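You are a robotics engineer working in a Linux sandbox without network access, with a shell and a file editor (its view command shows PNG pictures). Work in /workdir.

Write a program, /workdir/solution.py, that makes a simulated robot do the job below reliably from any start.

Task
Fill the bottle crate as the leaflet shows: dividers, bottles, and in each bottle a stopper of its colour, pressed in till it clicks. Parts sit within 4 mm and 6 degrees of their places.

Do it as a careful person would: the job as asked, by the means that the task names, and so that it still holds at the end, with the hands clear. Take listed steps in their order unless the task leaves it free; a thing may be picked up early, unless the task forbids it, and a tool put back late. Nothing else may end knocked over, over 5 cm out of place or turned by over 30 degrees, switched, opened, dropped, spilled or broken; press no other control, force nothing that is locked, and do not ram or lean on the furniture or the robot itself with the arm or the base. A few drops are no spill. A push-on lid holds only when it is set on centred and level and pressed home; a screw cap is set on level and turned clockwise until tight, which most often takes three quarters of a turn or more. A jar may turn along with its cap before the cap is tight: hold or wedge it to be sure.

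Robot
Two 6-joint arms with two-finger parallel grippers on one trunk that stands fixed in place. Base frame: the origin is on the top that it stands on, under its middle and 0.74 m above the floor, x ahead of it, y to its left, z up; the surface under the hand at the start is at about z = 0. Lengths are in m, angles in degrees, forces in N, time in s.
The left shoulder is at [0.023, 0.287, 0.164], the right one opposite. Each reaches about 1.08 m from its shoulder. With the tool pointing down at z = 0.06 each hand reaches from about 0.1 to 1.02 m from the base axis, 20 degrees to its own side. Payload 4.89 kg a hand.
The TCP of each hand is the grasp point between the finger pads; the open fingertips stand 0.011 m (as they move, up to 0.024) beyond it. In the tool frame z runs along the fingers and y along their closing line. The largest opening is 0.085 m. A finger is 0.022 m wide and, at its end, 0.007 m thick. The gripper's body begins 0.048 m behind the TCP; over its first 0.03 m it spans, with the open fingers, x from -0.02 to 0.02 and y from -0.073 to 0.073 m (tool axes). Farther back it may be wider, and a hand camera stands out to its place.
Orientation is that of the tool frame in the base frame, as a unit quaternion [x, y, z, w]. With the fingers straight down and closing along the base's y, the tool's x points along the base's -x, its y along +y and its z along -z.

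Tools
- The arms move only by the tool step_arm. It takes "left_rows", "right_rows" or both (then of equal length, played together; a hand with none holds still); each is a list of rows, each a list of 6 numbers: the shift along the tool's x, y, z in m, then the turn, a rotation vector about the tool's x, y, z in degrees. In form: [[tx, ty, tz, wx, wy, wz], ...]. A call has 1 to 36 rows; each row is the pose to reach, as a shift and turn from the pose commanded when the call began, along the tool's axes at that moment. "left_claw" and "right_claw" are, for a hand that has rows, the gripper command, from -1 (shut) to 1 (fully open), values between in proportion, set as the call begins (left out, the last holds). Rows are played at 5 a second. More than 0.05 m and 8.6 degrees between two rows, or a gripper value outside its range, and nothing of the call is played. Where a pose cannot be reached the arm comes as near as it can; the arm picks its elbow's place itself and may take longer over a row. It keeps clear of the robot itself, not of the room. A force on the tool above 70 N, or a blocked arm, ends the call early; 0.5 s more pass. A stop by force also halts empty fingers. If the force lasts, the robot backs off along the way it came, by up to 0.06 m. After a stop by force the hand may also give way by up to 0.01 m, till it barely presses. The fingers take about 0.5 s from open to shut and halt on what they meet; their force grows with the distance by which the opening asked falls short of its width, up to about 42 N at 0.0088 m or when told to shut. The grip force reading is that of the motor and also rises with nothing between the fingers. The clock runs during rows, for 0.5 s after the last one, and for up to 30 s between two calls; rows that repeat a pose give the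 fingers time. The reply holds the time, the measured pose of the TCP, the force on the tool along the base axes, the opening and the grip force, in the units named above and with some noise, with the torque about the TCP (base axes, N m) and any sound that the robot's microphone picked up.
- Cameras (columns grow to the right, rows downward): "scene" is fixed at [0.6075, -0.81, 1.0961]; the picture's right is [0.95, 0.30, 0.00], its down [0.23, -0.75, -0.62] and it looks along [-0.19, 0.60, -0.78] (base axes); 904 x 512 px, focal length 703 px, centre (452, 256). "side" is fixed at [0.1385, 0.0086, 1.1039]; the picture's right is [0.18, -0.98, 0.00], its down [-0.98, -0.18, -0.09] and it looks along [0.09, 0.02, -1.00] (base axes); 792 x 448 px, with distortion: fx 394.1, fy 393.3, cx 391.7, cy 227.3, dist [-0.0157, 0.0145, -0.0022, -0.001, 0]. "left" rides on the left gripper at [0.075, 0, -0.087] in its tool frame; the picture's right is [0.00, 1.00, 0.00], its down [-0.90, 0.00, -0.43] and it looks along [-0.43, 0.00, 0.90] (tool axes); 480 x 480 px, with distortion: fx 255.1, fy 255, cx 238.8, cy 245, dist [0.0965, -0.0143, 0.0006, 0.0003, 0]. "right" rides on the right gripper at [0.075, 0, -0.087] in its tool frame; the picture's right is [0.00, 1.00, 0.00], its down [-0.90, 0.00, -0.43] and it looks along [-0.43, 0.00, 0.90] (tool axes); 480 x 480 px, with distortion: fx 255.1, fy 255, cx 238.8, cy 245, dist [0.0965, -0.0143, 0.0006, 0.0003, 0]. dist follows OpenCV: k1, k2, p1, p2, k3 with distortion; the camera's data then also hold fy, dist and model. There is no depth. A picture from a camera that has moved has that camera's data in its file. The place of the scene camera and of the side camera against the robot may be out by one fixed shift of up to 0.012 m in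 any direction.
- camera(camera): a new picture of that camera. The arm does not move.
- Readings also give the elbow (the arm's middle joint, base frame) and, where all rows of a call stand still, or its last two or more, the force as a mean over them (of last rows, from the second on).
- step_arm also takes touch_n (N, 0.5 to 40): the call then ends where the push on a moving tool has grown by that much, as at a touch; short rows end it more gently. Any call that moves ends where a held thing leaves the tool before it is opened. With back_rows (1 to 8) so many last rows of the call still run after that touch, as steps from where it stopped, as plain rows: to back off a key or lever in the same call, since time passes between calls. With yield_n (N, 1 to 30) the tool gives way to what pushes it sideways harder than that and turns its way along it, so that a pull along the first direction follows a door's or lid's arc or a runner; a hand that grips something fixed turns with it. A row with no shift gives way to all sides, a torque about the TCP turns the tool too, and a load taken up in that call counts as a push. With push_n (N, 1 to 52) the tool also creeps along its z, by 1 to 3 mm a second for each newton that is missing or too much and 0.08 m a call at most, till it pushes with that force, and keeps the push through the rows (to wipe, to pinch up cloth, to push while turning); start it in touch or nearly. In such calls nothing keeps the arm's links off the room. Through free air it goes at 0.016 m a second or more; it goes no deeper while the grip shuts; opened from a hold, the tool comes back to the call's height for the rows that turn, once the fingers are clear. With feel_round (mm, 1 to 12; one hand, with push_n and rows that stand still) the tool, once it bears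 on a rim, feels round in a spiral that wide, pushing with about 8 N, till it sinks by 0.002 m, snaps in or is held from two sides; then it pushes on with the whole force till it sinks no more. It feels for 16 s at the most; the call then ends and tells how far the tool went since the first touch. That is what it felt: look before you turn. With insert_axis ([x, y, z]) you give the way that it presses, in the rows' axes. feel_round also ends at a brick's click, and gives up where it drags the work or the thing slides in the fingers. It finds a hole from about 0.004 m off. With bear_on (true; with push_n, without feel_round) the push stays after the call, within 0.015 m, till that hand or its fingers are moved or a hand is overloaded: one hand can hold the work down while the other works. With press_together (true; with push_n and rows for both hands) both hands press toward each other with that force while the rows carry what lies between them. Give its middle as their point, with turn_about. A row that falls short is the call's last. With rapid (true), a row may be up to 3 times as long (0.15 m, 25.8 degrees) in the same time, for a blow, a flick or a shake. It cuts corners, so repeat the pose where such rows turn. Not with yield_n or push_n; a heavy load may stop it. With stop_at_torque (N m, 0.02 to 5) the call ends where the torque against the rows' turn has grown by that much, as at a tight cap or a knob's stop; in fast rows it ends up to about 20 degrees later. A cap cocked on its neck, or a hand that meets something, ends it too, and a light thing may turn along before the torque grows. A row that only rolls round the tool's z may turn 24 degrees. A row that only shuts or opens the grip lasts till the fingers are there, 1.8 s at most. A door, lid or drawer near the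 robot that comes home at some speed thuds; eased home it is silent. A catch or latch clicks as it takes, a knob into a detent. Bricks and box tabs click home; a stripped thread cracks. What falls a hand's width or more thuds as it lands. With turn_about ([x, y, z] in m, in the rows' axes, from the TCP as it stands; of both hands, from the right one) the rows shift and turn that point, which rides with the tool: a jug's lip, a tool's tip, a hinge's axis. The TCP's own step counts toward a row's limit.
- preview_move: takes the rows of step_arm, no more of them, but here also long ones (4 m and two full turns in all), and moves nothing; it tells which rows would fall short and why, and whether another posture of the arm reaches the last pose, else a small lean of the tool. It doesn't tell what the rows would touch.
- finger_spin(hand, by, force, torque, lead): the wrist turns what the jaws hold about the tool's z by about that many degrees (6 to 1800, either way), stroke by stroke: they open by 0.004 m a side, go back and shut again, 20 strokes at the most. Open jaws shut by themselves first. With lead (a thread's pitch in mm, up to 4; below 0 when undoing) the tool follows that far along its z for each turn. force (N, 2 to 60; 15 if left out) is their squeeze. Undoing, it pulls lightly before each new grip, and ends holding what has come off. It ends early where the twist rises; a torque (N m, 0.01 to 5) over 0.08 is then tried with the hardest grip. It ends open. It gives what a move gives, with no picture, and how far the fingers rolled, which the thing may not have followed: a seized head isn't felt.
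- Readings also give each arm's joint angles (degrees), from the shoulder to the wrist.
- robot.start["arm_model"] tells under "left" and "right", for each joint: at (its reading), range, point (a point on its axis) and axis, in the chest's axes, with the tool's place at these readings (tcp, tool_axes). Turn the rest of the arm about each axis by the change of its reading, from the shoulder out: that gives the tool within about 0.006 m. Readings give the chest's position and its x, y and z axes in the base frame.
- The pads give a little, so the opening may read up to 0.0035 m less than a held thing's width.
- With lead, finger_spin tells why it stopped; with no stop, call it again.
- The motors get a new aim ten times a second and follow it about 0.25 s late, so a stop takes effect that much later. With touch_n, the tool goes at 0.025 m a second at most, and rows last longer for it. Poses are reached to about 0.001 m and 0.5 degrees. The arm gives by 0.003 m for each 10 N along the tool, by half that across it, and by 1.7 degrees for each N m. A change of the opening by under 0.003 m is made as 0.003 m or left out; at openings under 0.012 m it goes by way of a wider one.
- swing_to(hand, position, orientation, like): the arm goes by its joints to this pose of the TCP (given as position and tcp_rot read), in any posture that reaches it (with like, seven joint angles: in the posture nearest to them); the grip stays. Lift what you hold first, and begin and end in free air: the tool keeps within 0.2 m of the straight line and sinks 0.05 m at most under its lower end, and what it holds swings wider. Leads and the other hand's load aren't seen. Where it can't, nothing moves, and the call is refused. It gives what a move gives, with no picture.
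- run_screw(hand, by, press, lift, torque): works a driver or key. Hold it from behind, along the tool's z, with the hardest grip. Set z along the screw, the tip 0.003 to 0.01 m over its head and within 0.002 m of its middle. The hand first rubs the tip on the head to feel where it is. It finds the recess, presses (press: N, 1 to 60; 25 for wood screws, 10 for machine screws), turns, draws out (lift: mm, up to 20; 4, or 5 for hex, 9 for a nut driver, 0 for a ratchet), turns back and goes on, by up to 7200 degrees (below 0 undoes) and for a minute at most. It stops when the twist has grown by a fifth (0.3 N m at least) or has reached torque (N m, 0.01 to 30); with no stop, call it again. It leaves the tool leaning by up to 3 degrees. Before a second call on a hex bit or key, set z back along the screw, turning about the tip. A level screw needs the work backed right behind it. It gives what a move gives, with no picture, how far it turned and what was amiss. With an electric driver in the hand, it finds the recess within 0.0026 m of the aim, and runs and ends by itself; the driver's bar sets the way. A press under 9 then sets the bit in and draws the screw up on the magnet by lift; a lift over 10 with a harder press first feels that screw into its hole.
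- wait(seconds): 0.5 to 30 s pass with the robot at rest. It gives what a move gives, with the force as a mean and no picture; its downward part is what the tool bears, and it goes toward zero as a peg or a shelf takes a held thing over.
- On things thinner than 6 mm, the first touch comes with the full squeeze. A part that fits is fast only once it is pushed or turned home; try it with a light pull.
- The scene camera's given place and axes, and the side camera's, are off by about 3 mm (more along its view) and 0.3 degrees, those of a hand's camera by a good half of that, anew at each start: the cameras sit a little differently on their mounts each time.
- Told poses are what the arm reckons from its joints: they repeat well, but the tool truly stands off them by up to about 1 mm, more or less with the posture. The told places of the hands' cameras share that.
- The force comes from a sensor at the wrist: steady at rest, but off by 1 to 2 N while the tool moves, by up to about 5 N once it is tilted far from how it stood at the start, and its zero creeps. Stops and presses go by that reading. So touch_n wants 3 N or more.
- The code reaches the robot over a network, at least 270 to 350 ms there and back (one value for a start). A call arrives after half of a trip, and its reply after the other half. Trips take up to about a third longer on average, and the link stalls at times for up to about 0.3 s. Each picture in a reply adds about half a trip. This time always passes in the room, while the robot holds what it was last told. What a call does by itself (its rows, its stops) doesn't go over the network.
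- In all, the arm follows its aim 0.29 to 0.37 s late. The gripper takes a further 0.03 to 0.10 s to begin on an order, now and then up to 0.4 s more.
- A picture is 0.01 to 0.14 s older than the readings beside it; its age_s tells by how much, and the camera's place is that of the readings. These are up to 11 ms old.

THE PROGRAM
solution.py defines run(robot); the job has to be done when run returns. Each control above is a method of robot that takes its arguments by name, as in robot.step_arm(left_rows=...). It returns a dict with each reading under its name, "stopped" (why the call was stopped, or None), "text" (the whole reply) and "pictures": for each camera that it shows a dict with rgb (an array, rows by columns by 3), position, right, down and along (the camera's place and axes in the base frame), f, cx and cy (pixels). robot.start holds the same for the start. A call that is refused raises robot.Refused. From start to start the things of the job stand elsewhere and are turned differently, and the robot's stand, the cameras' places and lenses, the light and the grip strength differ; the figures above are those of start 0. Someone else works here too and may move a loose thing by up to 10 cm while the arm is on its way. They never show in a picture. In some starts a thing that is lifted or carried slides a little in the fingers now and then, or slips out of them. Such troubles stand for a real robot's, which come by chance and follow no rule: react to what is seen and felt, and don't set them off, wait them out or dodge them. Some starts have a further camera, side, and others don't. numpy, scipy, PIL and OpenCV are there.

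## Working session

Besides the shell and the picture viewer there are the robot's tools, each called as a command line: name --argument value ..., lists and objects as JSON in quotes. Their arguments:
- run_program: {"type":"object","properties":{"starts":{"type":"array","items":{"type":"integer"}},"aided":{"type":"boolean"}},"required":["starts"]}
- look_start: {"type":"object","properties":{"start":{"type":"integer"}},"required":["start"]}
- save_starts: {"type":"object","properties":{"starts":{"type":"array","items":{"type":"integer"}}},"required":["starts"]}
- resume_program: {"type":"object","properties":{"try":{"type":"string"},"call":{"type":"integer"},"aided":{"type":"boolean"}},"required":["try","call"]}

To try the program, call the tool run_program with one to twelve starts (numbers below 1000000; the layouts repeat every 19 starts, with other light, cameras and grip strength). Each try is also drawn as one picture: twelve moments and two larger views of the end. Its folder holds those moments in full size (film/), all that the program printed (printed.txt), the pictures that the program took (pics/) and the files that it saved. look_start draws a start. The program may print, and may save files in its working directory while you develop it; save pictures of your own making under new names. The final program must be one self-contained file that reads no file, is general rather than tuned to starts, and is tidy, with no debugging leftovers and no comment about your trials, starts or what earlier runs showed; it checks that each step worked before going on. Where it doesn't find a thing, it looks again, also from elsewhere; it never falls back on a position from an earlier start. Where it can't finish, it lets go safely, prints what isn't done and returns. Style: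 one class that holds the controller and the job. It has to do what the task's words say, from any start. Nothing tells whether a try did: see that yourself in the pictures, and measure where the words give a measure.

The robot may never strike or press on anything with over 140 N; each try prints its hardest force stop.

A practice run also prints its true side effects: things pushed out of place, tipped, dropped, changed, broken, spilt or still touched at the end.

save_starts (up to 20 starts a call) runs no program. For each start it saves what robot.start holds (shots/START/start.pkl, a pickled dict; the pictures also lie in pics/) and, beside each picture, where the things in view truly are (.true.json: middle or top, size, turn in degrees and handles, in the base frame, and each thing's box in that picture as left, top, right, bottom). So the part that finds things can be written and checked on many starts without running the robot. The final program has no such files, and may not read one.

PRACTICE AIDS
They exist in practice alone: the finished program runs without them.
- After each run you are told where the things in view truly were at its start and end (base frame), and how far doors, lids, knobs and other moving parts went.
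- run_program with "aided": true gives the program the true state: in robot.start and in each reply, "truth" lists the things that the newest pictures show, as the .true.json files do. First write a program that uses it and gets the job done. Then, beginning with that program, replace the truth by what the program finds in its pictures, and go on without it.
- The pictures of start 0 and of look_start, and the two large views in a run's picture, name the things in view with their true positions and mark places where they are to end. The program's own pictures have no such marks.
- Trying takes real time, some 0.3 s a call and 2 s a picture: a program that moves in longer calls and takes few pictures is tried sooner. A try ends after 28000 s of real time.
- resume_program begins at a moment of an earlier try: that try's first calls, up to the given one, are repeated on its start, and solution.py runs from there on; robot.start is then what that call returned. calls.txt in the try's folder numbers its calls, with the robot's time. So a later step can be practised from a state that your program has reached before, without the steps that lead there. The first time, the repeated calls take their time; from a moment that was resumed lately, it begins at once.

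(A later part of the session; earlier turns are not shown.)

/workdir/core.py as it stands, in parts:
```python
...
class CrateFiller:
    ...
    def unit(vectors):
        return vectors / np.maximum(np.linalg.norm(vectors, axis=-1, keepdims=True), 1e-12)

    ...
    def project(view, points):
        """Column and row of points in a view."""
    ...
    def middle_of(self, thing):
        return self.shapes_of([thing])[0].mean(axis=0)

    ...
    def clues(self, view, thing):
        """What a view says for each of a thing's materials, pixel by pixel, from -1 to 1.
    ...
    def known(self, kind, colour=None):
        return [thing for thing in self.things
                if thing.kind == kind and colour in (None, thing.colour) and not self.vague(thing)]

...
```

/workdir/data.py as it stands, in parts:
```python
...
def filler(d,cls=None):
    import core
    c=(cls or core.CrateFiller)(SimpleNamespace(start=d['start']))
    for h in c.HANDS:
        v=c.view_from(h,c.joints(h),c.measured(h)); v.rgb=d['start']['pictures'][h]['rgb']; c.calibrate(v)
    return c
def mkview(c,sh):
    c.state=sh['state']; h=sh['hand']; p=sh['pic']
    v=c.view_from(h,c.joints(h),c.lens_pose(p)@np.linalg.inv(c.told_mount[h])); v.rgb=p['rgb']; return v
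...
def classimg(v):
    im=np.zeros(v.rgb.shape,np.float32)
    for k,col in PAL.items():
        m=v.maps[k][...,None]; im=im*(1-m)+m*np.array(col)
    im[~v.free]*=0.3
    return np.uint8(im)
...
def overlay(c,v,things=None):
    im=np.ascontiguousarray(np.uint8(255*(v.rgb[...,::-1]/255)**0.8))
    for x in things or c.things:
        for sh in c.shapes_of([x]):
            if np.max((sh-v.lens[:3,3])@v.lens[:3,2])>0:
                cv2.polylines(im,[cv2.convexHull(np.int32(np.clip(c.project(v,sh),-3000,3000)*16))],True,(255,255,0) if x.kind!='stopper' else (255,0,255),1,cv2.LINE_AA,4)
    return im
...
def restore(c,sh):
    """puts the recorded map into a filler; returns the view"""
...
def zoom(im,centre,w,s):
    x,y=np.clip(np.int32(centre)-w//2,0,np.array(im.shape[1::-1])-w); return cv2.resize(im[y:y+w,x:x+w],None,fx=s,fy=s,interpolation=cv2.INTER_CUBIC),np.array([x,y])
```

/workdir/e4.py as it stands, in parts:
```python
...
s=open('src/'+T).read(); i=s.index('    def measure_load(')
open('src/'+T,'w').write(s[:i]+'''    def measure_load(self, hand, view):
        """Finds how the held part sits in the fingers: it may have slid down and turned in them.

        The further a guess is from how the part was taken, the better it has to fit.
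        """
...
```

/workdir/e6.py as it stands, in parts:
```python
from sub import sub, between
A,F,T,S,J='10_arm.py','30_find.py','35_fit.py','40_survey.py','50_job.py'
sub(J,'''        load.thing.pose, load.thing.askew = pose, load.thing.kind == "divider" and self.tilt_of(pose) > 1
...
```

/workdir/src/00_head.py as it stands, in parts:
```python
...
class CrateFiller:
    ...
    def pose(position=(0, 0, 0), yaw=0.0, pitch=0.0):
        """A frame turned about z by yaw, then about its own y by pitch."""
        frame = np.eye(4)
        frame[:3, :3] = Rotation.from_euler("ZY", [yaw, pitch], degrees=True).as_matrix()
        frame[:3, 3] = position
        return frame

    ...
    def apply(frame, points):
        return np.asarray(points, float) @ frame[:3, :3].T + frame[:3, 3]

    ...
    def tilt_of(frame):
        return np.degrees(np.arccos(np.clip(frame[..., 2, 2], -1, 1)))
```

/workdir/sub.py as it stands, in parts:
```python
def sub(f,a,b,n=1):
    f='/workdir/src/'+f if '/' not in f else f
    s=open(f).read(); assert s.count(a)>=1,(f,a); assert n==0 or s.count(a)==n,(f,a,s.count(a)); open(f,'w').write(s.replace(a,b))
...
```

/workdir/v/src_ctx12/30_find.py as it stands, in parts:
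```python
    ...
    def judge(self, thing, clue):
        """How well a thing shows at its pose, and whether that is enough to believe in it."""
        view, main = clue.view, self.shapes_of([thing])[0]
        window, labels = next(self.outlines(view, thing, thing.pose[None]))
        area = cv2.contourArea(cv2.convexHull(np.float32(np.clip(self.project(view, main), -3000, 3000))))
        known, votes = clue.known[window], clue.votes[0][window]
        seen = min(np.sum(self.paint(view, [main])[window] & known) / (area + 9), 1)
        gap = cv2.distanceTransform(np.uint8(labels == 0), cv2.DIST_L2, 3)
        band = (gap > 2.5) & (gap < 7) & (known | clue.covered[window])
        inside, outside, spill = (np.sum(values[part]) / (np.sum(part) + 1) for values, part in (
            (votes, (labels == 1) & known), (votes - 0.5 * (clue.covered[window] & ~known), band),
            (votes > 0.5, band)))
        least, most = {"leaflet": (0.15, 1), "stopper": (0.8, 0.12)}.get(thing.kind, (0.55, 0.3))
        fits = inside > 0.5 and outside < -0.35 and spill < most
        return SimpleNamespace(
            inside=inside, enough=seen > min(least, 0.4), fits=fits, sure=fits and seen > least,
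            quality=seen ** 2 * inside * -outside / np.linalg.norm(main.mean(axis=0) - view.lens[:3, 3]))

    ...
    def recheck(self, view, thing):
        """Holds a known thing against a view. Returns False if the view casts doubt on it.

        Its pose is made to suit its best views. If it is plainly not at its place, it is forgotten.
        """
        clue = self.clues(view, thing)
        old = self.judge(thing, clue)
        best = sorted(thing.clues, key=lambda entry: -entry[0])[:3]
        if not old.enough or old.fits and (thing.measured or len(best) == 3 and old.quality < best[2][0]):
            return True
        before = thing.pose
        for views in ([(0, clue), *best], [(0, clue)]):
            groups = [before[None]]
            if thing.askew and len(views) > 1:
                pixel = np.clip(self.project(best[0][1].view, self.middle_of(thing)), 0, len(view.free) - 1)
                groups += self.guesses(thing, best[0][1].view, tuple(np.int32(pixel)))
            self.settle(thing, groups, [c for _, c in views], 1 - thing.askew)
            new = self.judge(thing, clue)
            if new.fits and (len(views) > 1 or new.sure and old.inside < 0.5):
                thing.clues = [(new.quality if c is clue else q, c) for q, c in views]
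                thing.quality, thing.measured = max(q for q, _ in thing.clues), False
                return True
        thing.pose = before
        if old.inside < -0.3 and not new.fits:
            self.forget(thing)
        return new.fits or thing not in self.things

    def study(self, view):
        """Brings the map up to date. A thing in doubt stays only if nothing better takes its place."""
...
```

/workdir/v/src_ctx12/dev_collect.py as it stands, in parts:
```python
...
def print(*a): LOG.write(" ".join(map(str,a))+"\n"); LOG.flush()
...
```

View /workdir/runs/044_start80/film.png

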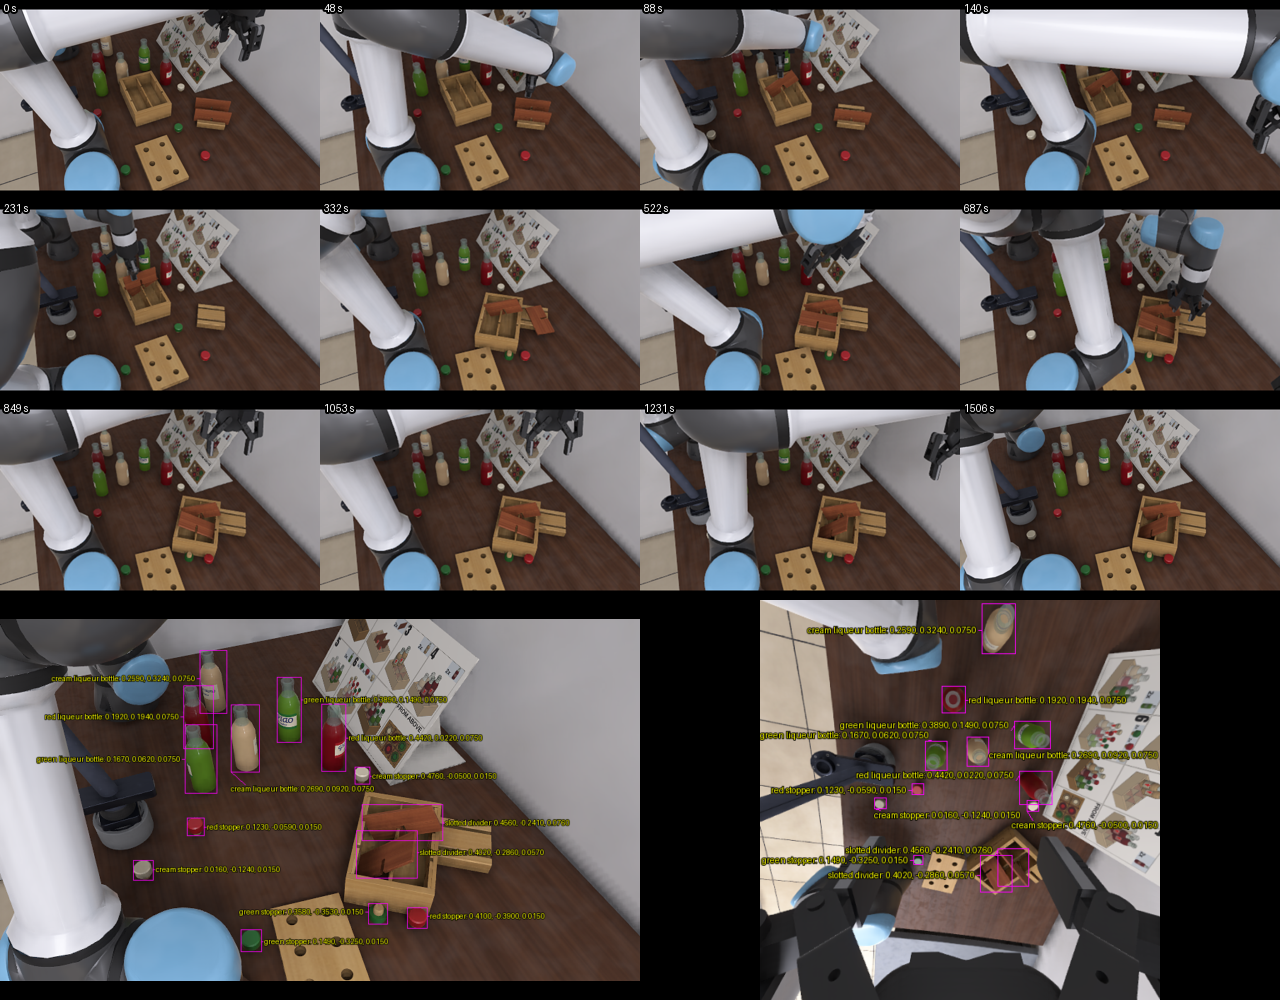

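```bash
cd /workdir && cat data.py | cut -c1-220; cat t_askew.py | cut -c1-220; grep -n -E 'picture|divider#|STUCK|Trying' runs/044_start80/log.txt | awk '/STUCK/{f=1} f' | cut -c1-130 | head -50; cat src/25_colour.py
```

```text
import pickle,glob,re,numpy as np,cv2
def runs():
    out={}
    for f in sorted(glob.glob('runs/00[57]_start*/shots.pkl')):
        out[int(re.search(r'start(\d+)',f).group(1))]=f
    return dict(sorted(out.items()))
def load(s): return pickle.load(open(runs()[s],'rb'))
def alltruth(d):
    T={}
    for r in [d['start']]+d['shots']:
        for t in r['truth']:
            if not any(u['name']==t['name'] and np.linalg.norm(np.subtract(u['centre'],t['centre']))<.01 for u in T.values()): T[len(T)]=t
    return list(T.values())
def bgr(p): return np.ascontiguousarray(p['rgb'][...,::-1])
from types import SimpleNamespace
def filler(d,cls=None):
    import core
    c=(cls or core.CrateFiller)(SimpleNamespace(start=d['start']))
    for h in c.HANDS:
        v=c.view_from(h,c.joints(h),c.measured(h)); v.rgb=d['start']['pictures'][h]['rgb']; c.calibrate(v)
    return c
def mkview(c,sh):
    c.state=sh['state']; h=sh['hand']; p=sh['pic']
    v=c.view_from(h,c.joints(h),c.lens_pose(p)@np.linalg.inv(c.told_mount[h])); v.rgb=p['rgb']; return v
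PAL={'table':(50,50,70),'divider':(0,110,255),'wood':(255,120,0),'paper':(150,150,150),'red':(0,0,255),'green':(0,220,0),'cream':(255,255,255)}
def classimg(v):
    im=np.zeros(v.rgb.shape,np.float32)
    for k,col in PAL.items():
        m=v.maps[k][...,None]; im=im*(1-m)+m*np.array(col)
    im[~v.free]*=0.3
    return np.uint8(im)
def compare(c,T):
    """matches things with truth: returns list of (name, err mm, tilt pair), missing, ghosts"""
    out=[];miss=[];used=[]
    for t in T:
        w=t['name'].split(); kind=w[-1]; col=w[0] if kind in('bottle','stopper') else None
        C=[x for x in c.known(kind,col) if x not in used]
        d=[np.array(t['centre'])-c.apply(x.pose,[0,0,t['size'][2]/2]) for x in C]
        n=[np.linalg.norm(v) for v in d]
        if C and min(n)<(0.08 if kind=='leaflet' else 0.03):
            i=int(np.argmin(n)); x=C[i]; used.append(x)
            out.append((kind,col,np.round(-d[i]*1e3,1),round(float((c.yaw_of(x.pose)-t['yaw']+90)%180-90),1),int(round(c.tilt_of(x.pose))),t['tilt'],x))
        else: miss.append((t['name'],t['centre'][:2]))
    return out,miss,[(x.kind,x.colour,np.round(x.pose[:2,3],2).tolist(),int(c.tilt_of(x.pose))) for x in c.things if x not in used]
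def overlay(c,v,things=None):
    im=np.ascontiguousarray(np.uint8(255*(v.rgb[...,::-1]/255)**0.8))
    for x in things or c.things:
        for sh in c.shapes_of([x]):
            if np.max((sh-v.lens[:3,3])@v.lens[:3,2])>0:
                cv2.polylines(im,[cv2.convexHull(np.int32(np.clip(c.project(v,sh),-3000,3000)*16))],True,(255,255,0) if x.kind!='stopper' else (255,0,255),1,cv2.LINE_AA,4)
    return im
def job(path):
    """full-job recording with pictures attached"""
    d=pickle.load(open(path+'/shots.pkl','rb')); files=[f for f in sorted(glob.glob(path+'/pics/*.png')) if not f.split('/')[-1].startswith('000')]
    for sh,f in zip(d['shots'],files): sh['pic']['rgb']=cv2.imread(f)[...,::-1].copy(); sh['file']=f
    return d
def restore(c,sh):
    """puts the recorded map into a filler; returns the view"""
    c.things=[]
    for kind,col,P,serial in sh['things']: x=c.new_thing(kind,col); x.pose=P.copy(); x.serial=serial; c.things.append(x)
    c.held=dict.fromkeys(c.HANDS); h=sh['hand']
    v=mkview(c,sh)
    if sh['held']:
        x=[t for t in c.things if t.serial==sh['held'][0]][0]; c.held[h]=SimpleNamespace(thing=x,grip=sh['held'][1].copy(),width=c.opening(h)); x.pose=v.tool@c.held[h].grip
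    for x in c.things:
        x.packed=x.kind in('divider','bottle','stopper') and x not in c.loads() and any(np.all(np.abs(np.linalg.solve(k.pose,x.pose)[:2,3])<c.CRATE[:2]/2) for k in c.known('crate'))
    for k in c.known('crate'): c.crate_frame=k.pose
    c.classify(v); c.chart(v); return v
def zoom(im,centre,w,s):
    x,y=np.clip(np.int32(centre)-w//2,0,np.array(im.shape[1::-1])-w); return cv2.resize(im[y:y+w,x:x+w],None,fx=s,fy=s,interpolation=cv2.INTER_CUBIC),np.array([x,y])
import data,sys,numpy as np,mont,time
d=data.job('runs/014_start1'); c=data.filler(d)
for sh in d['shots'][:9]: data.restore(c,sh)
data.restore(c,d['shots'][10]); c.fallen={('divider',None)}; ims=[]
for n in (10,11,14):
    v=data.mkview(c,d['shots'][n]); t=time.time()
    if n==14: c.things=[x for x in c.things if x.serial!=52]
    c.study(v); A=[x for x in c.things if x.askew]
    if n==14: print(c.measure(A[0],v),v.share)
    print(n,'%.1fs'%(time.time()-t),[(c.apply(x.pose,[0,0,.032]).round(4),x.pose[2,:3].round(2),len(x.clues)) for x in A]); ims.append(data.overlay(c,v,A))
mont.montage(ims,3,.7)
53:STUCK
56:    #39 picture 10 right
57:      gone  divider#38 [0.501, -0.254] err [1.6, 2.4, -0.0] tilt 0.0/0 dyaw -0.0
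58:  measure divider#37 True share 0.80 moved [-0.4, 0.1, 0.0] err [-4.4, -0.4, -36.0] tilt 0.0/27 dyaw -0.2
64:Trying again: the divider sticks out of its seat.
68:    #49 picture 11 right
69:      new  divider#242 [0.496, -0.266] askew err [-0.5, -6.9, -11.6] tilt 6.7/0 dyaw -1.4 
71:    #52 picture 12 right
72:      askew  divider#242 [0.496, -0.263] 2 err [-1.3, -3.7, -7.7] tilt 6.5/0 dyaw -1.6
74:    #55 picture 13 right
75:      askew  divider#242 [0.496, -0.259] 3 err [-1.7, -1.6, -5.2] tilt 3.4/0 dyaw -1.3
77:    #58 picture 14 left
78:      askew  divider#242 [0.496, -0.259] 3 err [-1.7, -1.6, -5.2] tilt 3.4/0 dyaw -1.3
80:    #61 picture 15 right
81:      askew  divider#242 [0.496, -0.259] 3 err [-1.7, -1.6, -5.2] tilt 3.4/0 dyaw -1.3
83:    #64 picture 16 left
84:      askew  divider#242 [0.496, -0.259] 3 err [-1.7, -1.6, -5.2] tilt 3.4/0 dyaw -1.3
86:    #67 picture 17 right
87:      askew  divider#242 [0.496, -0.259] 3 err [-1.7, -1.6, -5.2] tilt 3.4/0 dyaw -1.3
89:    #70 picture 18 left
90:      askew  divider#242 [0.496, -0.259] 3 err [-1.7, -1.6, -5.2] tilt 3.4/0 dyaw -1.3
92:    #73 picture 19 left
93:      askew  divider#242 [0.496, -0.259] 3 err [-1.7, -1.6, -5.2] tilt 3.4/0 dyaw -1.3
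95:    #76 picture 20 left
96:      askew  divider#242 [0.496, -0.259] 3 err [-1.7, -1.6, -5.2] tilt 3.4/0 dyaw -1.3
98:    #79 picture 21 right
99:      askew  divider#242 [0.495, -0.257] 1 err [-1.9, 1.9, -11.1] tilt 6.2/0 dyaw 0.2
101:    #82 picture 22 right
102:      askew  divider#242 [0.497, -0.255] 2 err [0.1, 1.7, -9.5] tilt 3.1/0 dyaw -0.3
104:    #85 picture 23 right
105:      askew  divider#242 [0.499, -0.254] 3 err [0.4, 1.6, -9.0] tilt 1.3/0 dyaw -0.7
107:    #88 picture 24 right
108:      askew  divider#242 [0.499, -0.254] 3 err [0.4, 1.6, -9.0] tilt 1.3/0 dyaw -0.7
110:    #91 picture 25 left
111:      askew  divider#242 [0.499, -0.254] 3 err [0.4, 1.6, -9.0] tilt 1.3/0 dyaw -0.7
114:    #96 picture 26 right
115:      askew  divider#242 [0.499, -0.254] 3 err [0.4, 1.6, -9.0] tilt 1.3/0 dyaw -0.7
119:    #102 picture 27 left
120:      askew  divider#242 [0.503, -0.257] 4 err [1.5, 0.4, -5.7] tilt 4.2/0 dyaw -0.8
121:  measure divider#242 True share 0.91 moved [-2.7, 0.8, 5.6] err [0.9, 0.1, 0.0] tilt 0.0/0 dyaw -0.6
128:    #109 picture 28 left
147:Trying again: the divider stopped 62 mm above its seat.
152:    #130 picture 29 left
154:Trying again: the crate does not show where it should be.
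157:    #133 picture 30 left
159:Trying again: the crate does not show where it should be.
163:    #137 picture 31 right
167:    #143 picture 32 left
174:    #149 picture 33 left
175:      gone  divider#242 [0.5, -0.256] notruth

    # ------------------------------------------------------------------ colours

    def classify(self, view):
        """Gives a view its maps, from 0 to 1, of the materials; the table's top is the reference."""
        def above(values, low, high):
            return np.clip((values - low) / (high - low), 0, 1)

        smooth = cv2.GaussianBlur(np.float32(view.rgb), (0, 0), 0.9) + 5
        red, green, blue = np.log(smooth).transpose(2, 0, 1)
        hue, depth, light = 2 * green - red - blue, (red - blue) / 2, np.log(smooth.sum(axis=2))
        tones = self.table_tones[view.hand]
        tone = np.median(tones, axis=0) if tones else self.TABLE_TONE
        for width in (0.07, 0.05, 0.05) if tones else (0.13, 0.1, 0.07, 0.05):
            table = view.free & (np.abs(hue - tone[0]) < width) & (np.abs(depth - tone[1]) < 1.5 * width)
            if table.mean() < 0.03:
                light -= np.median(light) - 0.5
                break
            tone = np.median(hue[table]), np.median(depth[table])
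        else:
            tones.append(tone)
            light -= np.median(light[table])
        tone = np.median(tones, axis=0) if tones else tone
        hue, depth = hue - tone[0], depth - tone[1]
        brown = above(hue, 0.14, 0.07)
        view.maps = {
            "table": (brown * above(hue, -0.16, -0.1) * above(depth, -0.22, -0.16)
                      * above(depth, 0.14, 0.09) * above(light, 0.95, 0.7)),
            "divider": brown * above(hue, -0.24, -0.14) * above(depth, 0.09, 0.14),
            "wood": (1 - brown) * above(hue, 0.55, 0.42) * above(depth, -0.15, -0.09),
            "paper": above(hue, -0.02, 0.04) * above(hue, 0.3, 0.22) * above(depth, -0.11, -0.18),
            "cream": (1 - brown) * above(hue, 0.4, 0.3) * above(depth, 0.0, -0.08) * above(light, 0, 0.3),
            "red": above(hue, -0.16, -0.3),
            "green": above(hue, 0.4, 0.55)}
        glare = above(smooth[..., :2].min(axis=2), 215, 240)
        view.maps["cream"] = np.maximum(view.maps["cream"], glare)
        view.maps["milk"] = np.minimum(view.maps["cream"] + view.maps["wood"], 1)
```

```bash
cd /workdir && export OMP_NUM_THREADS=1 && cat > t_in.py <<'E'
import sys,data,numpy as np,cv2
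d=data.job(sys.argv[1]); c=data.filler(d); ims=[];ims2=[]
for sh in d['shots'][:10]: data.restore(c,sh)
for n in map(int,sys.argv[2:]):
    sh=d['shots'][n]; v=data.restore(c,sh); k=c.known('crate')[0]; p=c.project(v,c.middle_of(k))
    a,o=data.zoom(data.overlay(c,v),p,200,1.6); b,o=data.zoom(data.classimg(v),p,200,1.6); ims.append(a); ims2.append(b)
cv2.imwrite('/tmp/a.png',np.vstack([np.hstack(ims),np.hstack(ims2)]))
E
python3 t_in.py runs/044_start80 11 12 13 14 15
```

```text
(no output)
```

View /tmp/a.png

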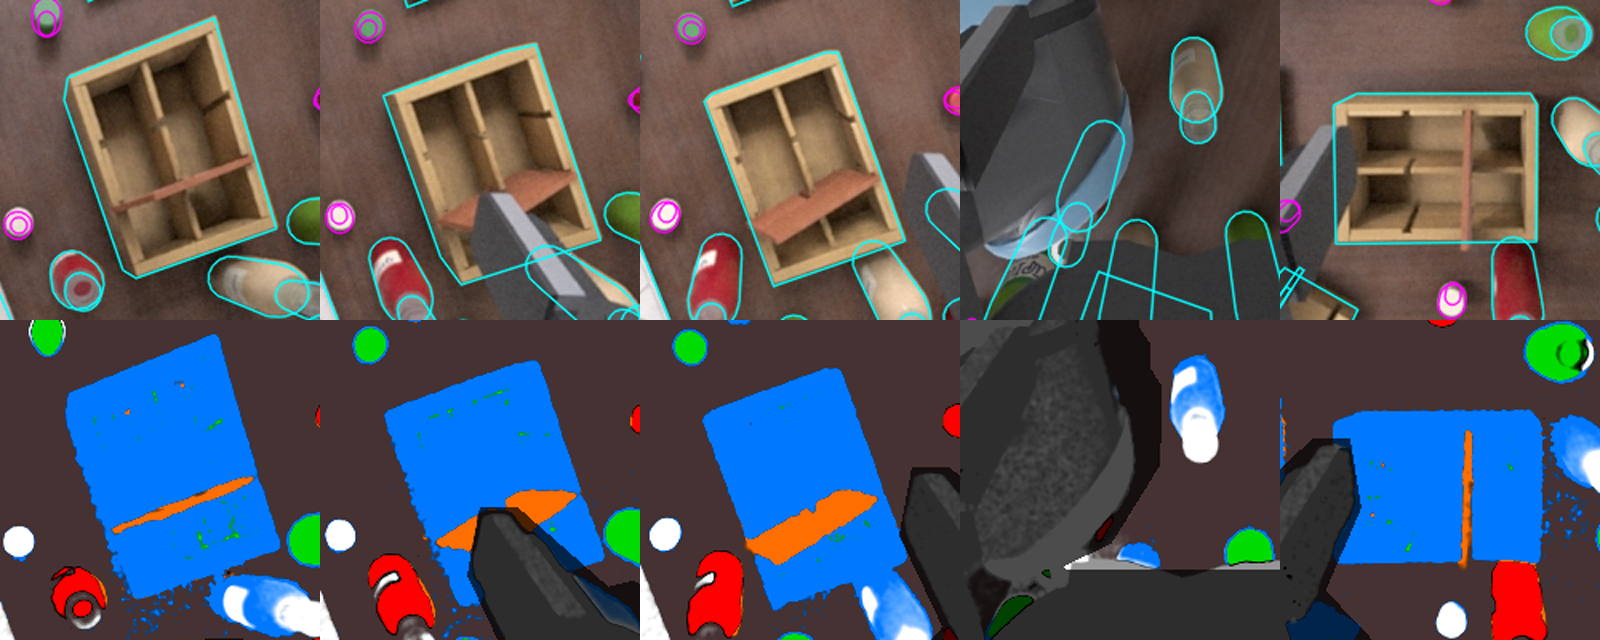

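```bash
cd /workdir && export OMP_NUM_THREADS=1 && cat > t_in2.py <<'E'
import sys,data,numpy as np,cv2,core
d=data.job(sys.argv[1])
class C(core.CrateFiller):
    def judge(s,t,clue):
        r=super().judge(t,clue)
        if t.kind=='divider' and t not in s.things: print('   judge',s.middle_of(t).round(3),'tilt %.0f'%s.tilt_of(t.pose),'inside %.2f'%r.inside,r.enough,r.fits,r.sure)
        return r
c=data.filler(d,C)
for sh in d['shots'][:10]: data.restore(c,sh)
ns=list(map(int,sys.argv[2:])); data.restore(c,d['shots'][ns[0]]); c.fallen={('divider',None)}
for n in ns:
    sh=d['shots'][n]; v=data.mkview(c,sh); c.study(v)
    print(n,[(c.apply(x.pose,[0,0,.032]).round(3).tolist(),round(c.tilt_of(x.pose)),len(x.clues)) for x in c.things if x.kind=='divider'],[(t['centre'],t['tilt']) for t in sh['truth'] if 'slotted' in t['name']])
E
python3 t_in2.py runs/044_start80 11 12 13 15; python3 - <<'E'
from sub import *
sub('30_find.py',"(votes - 0.5 * (clue.covered[window] & ~known), band),","(votes - 0.5 * (clue.covered[window] & (votes < 0.5)), band),")
E
./mk real stuck; awk 'length>110' src/[0-9]*.py; echo; python3 t_in2.py runs/044_start80 11 12 13 15 16 17
```

```text
   judge [ 0.5   -0.261  0.048] tilt 7 inside 0.86 True True True
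   judge [ 0.312 -0.03   0.084] tilt 108 inside 0.65 True False False
   judge [ 0.333 -0.031  0.15 ] tilt 94 inside 0.00 True False False
   judge [ 0.33  -0.032  0.142] tilt 95 inside 0.36 True False False
   judge [ 0.235 -0.4    0.057] tilt 4 inside 0.00 False False False
11 [([0.499, -0.263, 0.032], 7, 1)] [([0.314, -0.028, 0.076], 27), ([0.499, -0.256, 0.044], 0)]
   judge [ 0.318 -0.027  0.06 ] tilt 156 inside 0.86 True False False
   judge [ 0.306 -0.031  0.095] tilt 28 inside 0.91 True False False
12 [([0.498, -0.259, 0.037], 6, 2)] [([0.314, -0.028, 0.076], 27), ([0.499, -0.256, 0.044], 0)]
   judge [ 0.31  -0.025  0.082] tilt 22 inside 0.94 True False False
13 [([0.497, -0.258, 0.037], 5, 3)] [([0.314, -0.028, 0.076], 27), ([0.499, -0.256, 0.044], 0)]
   judge [ 0.312 -0.029  0.068] tilt 11 inside 0.83 True False False
   judge [ 0.313 -0.029  0.066] tilt 19 inside 0.83 True False False
   judge [ 0.317 -0.029  0.034] tilt 172 inside 0.44 True False False
15 [([0.497, -0.258, 0.037], 5, 3)] [([0.314, -0.028, 0.076], 27), ([0.499, -0.256, 0.044], 0)]

   judge [ 0.5   -0.261  0.048] tilt 7 inside 0.86 True True True
   judge [ 0.312 -0.03   0.084] tilt 108 inside 0.65 True True True
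   judge [ 0.203 -0.389  0.054] tilt 7 inside 0.00 False False False
11 [([0.499, -0.263, 0.032], 7, 1), ([0.327, -0.03, 0.089], 108, 1)] [([0.314, -0.028, 0.076], 27), ([0.499, -0.256, 0.044], 0)]
12 [([0.498, -0.26, 0.036], 6, 2), ([0.312, -0.029, 0.077], 28, 2)] [([0.314, -0.028, 0.076], 27), ([0.499, -0.256, 0.044], 0)]
13 [([0.496, -0.258, 0.037], 5, 3), ([0.312, -0.029, 0.077], 28, 3)] [([0.314, -0.028, 0.076], 27), ([0.499, -0.256, 0.044], 0)]
15 [([0.496, -0.258, 0.037], 5, 3), ([0.312, -0.029, 0.075], 28, 4)] [([0.314, -0.028, 0.076], 27), ([0.499, -0.256, 0.044], 0)]
16 [([0.496, -0.258, 0.037], 5, 3), ([0.312, -0.029, 0.075], 28, 4)] [([0.314, -0.028, 0.076], 27), ([0.499, -0.256, 0.044], 0)]
17 [([0.496, -0.258, 0.037], 5, 3), ([0.312, -0.029, 0.075], 28, 4)] [([0.314, -0.028, 0.076], 27), ([0.499, -0.256, 0.044], 0)]
```

```bash
cd /workdir && export OMP_NUM_THREADS=1; grep -E 'gone +divider' runs/0{23,27,30,39,40}_*/log.txt | grep -v notruth | cut -c1-130 | head -30; echo; for k in bottle stopper crate rack leaflet; do echo $k $(grep -hE "gone.* $k#" runs/0{23,27,30,39,40}_*/log.txt | grep -v notruth | wc -l); done; cat > t_gone.py <<'E'
import sys,data,numpy as np,cv2
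ims=[];ims2=[]
for a in sys.argv[1:]:
    run,n,serial=a.split(':'); d=data.job('runs/'+run); c=data.filler(d)
    for sh in d['shots'][:8]: data.restore(c,sh)
    sh=d['shots'][int(n)]; v=data.restore(c,sh); k=[t for t in c.things if t.serial==int(serial)][0]; p=c.project(v,c.middle_of(k))
    print(a,c.judge(k,c.clues(v,k)))
    x,o=data.zoom(data.overlay(c,v,[k]),p,200,1.6); b,o=data.zoom(data.classimg(v),p,200,1.6); ims.append(x); ims2.append(b)
cv2.imwrite('/tmp/a.png',np.vstack([np.hstack(ims),np.hstack(ims2)]))
E
for r in 042_start59 043_start77 043_start59 044_start80; do awk -v r=$r '/picture/{p=$3} /gone +divider/&&!/notruth/{print r,p,$0}' runs/$r/log.txt | cut -c1-120 | head -3; done
```

```text
runs/027_start30/log.txt:      gone  divider#40 [0.554, -0.239] err [-0.4, 3.5, -0.0] tilt 0.0/0 dyaw -0.8
runs/027_start30/log.txt:      gone  divider#128 [0.556, -0.24] err [1.9, 2.5, 0.0] tilt 0.0/0 dyaw 0.5
runs/040_start58/log.txt:      gone  divider#333 [0.52, -0.073] err [1.8, 0.7, -1.0] tilt 88.8/87 dyaw -16.4
runs/040_start59/log.txt:      gone  divider#73 [0.535, -0.089] err [2.9, 0.6, 0.0] tilt 0.0/0 dyaw -0.1
runs/040_start59/log.txt:      gone  divider#333 [0.553, -0.092] err [-6.2, 2.7, 28.3] tilt 60.1/0 dyaw 0.4
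runs/040_start59/log.txt:      gone  divider#456 [0.529, -0.149] err [-0.8, -1.0, -0.9] tilt 3.5/0 dyaw 0.1
runs/040_start59/log.txt:      gone  divider#355 [0.534, -0.088] err [1.4, 1.6, -9.5] tilt 1.1/0 dyaw 0.6
runs/040_start59/log.txt:      gone  divider#942 [0.537, -0.081] err [3.4, 7.1, -4.5] tilt 3.9/0 dyaw -0.4
runs/040_start59/log.txt:      gone  divider#993 [0.531, -0.088] err [-1.3, 1.1, 0.5] tilt 1.4/0 dyaw 0.1

bottle 0
stopper 8
crate 0
rack 0
leaflet 1
042_start59 24       gone  divider#265 [0.343, 0.34] err [0.1, -0.5, 0.0] tilt 0.0/0 dyaw -0.1
042_start59 33       gone  divider#661 [0.339, 0.348] err [-2.5, 3.8, 1.6] tilt 6.0/0 dyaw 0.0
042_start59 40       gone  divider#828 [0.342, 0.341] err [-1.0, -1.3, 2.6] tilt 3.2/0 dyaw 0.3
043_start59 21       gone  divider#354 [0.502, -0.103] err [1.3, -2.2, 16.9] tilt 131.5/9 dyaw 13.4
044_start80 10       gone  divider#38 [0.501, -0.254] err [1.6, 2.4, -0.0] tilt 0.0/0 dyaw -0.0
```

```bash
cd /workdir && export OMP_NUM_THREADS=1; for r in 027_start30 040_start59; do awk -v r=$r '/picture/{p=$3} /gone +divider/&&!/notruth/{print r,p,$0}' runs/$r/log.txt | cut -c1-120 | head -2; done; grep -n -B3 -A3 'does not show' runs/043_start77/log.txt | cut -c1-150 | head -12; a=$(awk '/picture/{p=$3} /gone +divider#40 /{print p;exit}' runs/027_start30/log.txt); b=$(awk '/picture/{p=$3} /gone +divider#73 /{print p;exit}' runs/040_start59/log.txt); python3 t_gone.py 042_start59:24:265 044_start80:10:38 027_start30:$a:40 040_start59:$b:73
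```

```text
027_start30 3       gone  divider#40 [0.554, -0.239] err [-0.4, 3.5, -0.0] tilt 0.0/0 dyaw -0.8
027_start30 6       gone  divider#128 [0.556, -0.24] err [1.9, 2.5, 0.0] tilt 0.0/0 dyaw 0.5
040_start59 11       gone  divider#73 [0.535, -0.089] err [2.9, 0.6, 0.0] tilt 0.0/0 dyaw -0.1
040_start59 12       gone  divider#333 [0.553, -0.092] err [-6.2, 2.7, 28.3] tilt 60.1/0 dyaw 0.4
42-  pick left divider [0.553, -0.123] lean 0 cost 0.78
43-    #33 picture 9 left
44-  measure divider#64 False share 0.30 moved [0.0, 0.0, 0.0] err [29.6, -11.5, 0.0] tilt 0.0/0 dyaw 22.6
45:Trying again: the divider does not show where it should be.
46-    #34 t66.7 l n3 {'left_claw': -0.15} [0.5767, -0.1159, 0.1478] e [0.2, 0.1, 0.2, -0.1, 0.1, 0.1] F [0.3, 0.3, 0.4] T [-0.03, 0.06, -0.01] w 0.03
47-    #35 t67.9 l n1 {} [0.5767, -0.1159, 0.1478] e [0.2, 0.1, 0.2, -0.1, 0.1, 0.1] F [0.3, 0.2, 0.4] T [0.0, 0.08, -0.01] w 0.0364 
48-    #37 t70.7 l n5 {'left_claw': -0.48} [0.5435, -0.1675, 0.1481] e [-0.0, 0.4, -0.1, 0.0, 0.2, -0.1] F [0.1, 0.4, -0.2] T [-0.03, 0.04, -0.02] w 0
042_start59:24:265 namespace(inside=np.float64(-0.6407859825721154), enough=True, fits=np.False_, sure=np.False_, quality=np.float64(-3.2099947125478887))
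044_start80:10:38 namespace(inside=np.float64(-0.47539068857828776), enough=np.True_, fits=np.False_, sure=np.False_, quality=np.float64(-0.3391406306605753))
027_start30:3:40 namespace(inside=np.float64(0.9341419308684593), enough=np.True_, fits=np.False_, sure=np.False_, quality=np.float64(0.4455857585945664))
040_start59:11:73 namespace(inside=np.float64(0.34236510812419735), enough=np.True_, fits=np.False_, sure=np.False_, quality=np.float64(0.22910008131184456))
```

View /tmp/a.png

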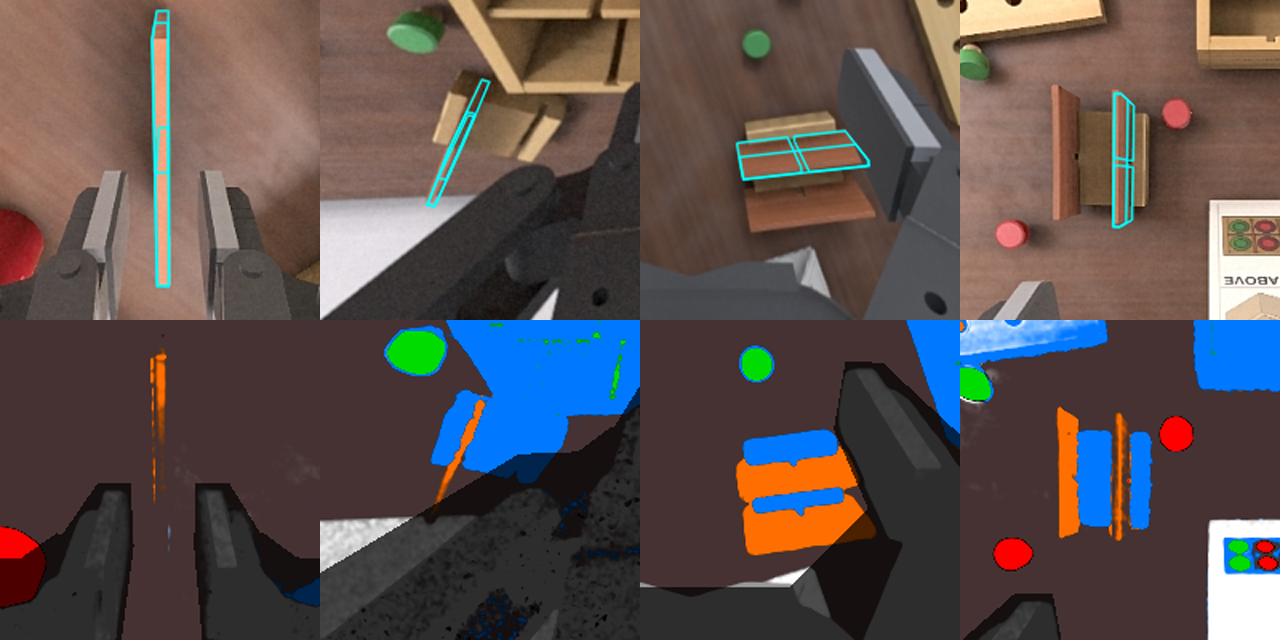

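```bash
cd /workdir && export OMP_NUM_THREADS=1; python3 - <<'E'
from sub import *
sub('30_find.py','''        Its pose is made to suit its best views. If it is plainly not at its place, it is forgotten.
        """
        clue = self.clues(view, thing)
''','''        Its pose is made to suit its best views. If it is plainly not at its place, it is forgotten.
        The mere edge of a divider is too thin to judge by its colour.
        """
        sight = self.unit(self.middle_of(thing) - view.lens[:3, 3])
        if thing.kind == "divider" and not thing.askew and abs(sight @ thing.pose[:3, 1]) < 0.08:
            return True
        clue = self.clues(view, thing)
''')
E
./fk 0 3 7 12 2>&1 | cut -c1-200; ./mk real; awk 'length>110' src/[0-9]*.py
```

```text
0 t 653.6 cpu 22 survey pics 0 mingap 0.014 put_down 0 []
3 t 670.8 cpu 34 survey pics 0 mingap 0.011 put_down 1 []
7 t 640.6 cpu 22 survey pics 0 mingap -0.004 put_down 0 []
12 t 631.2 cpu 20 survey pics 0 mingap 0.014 put_down 0 []
```

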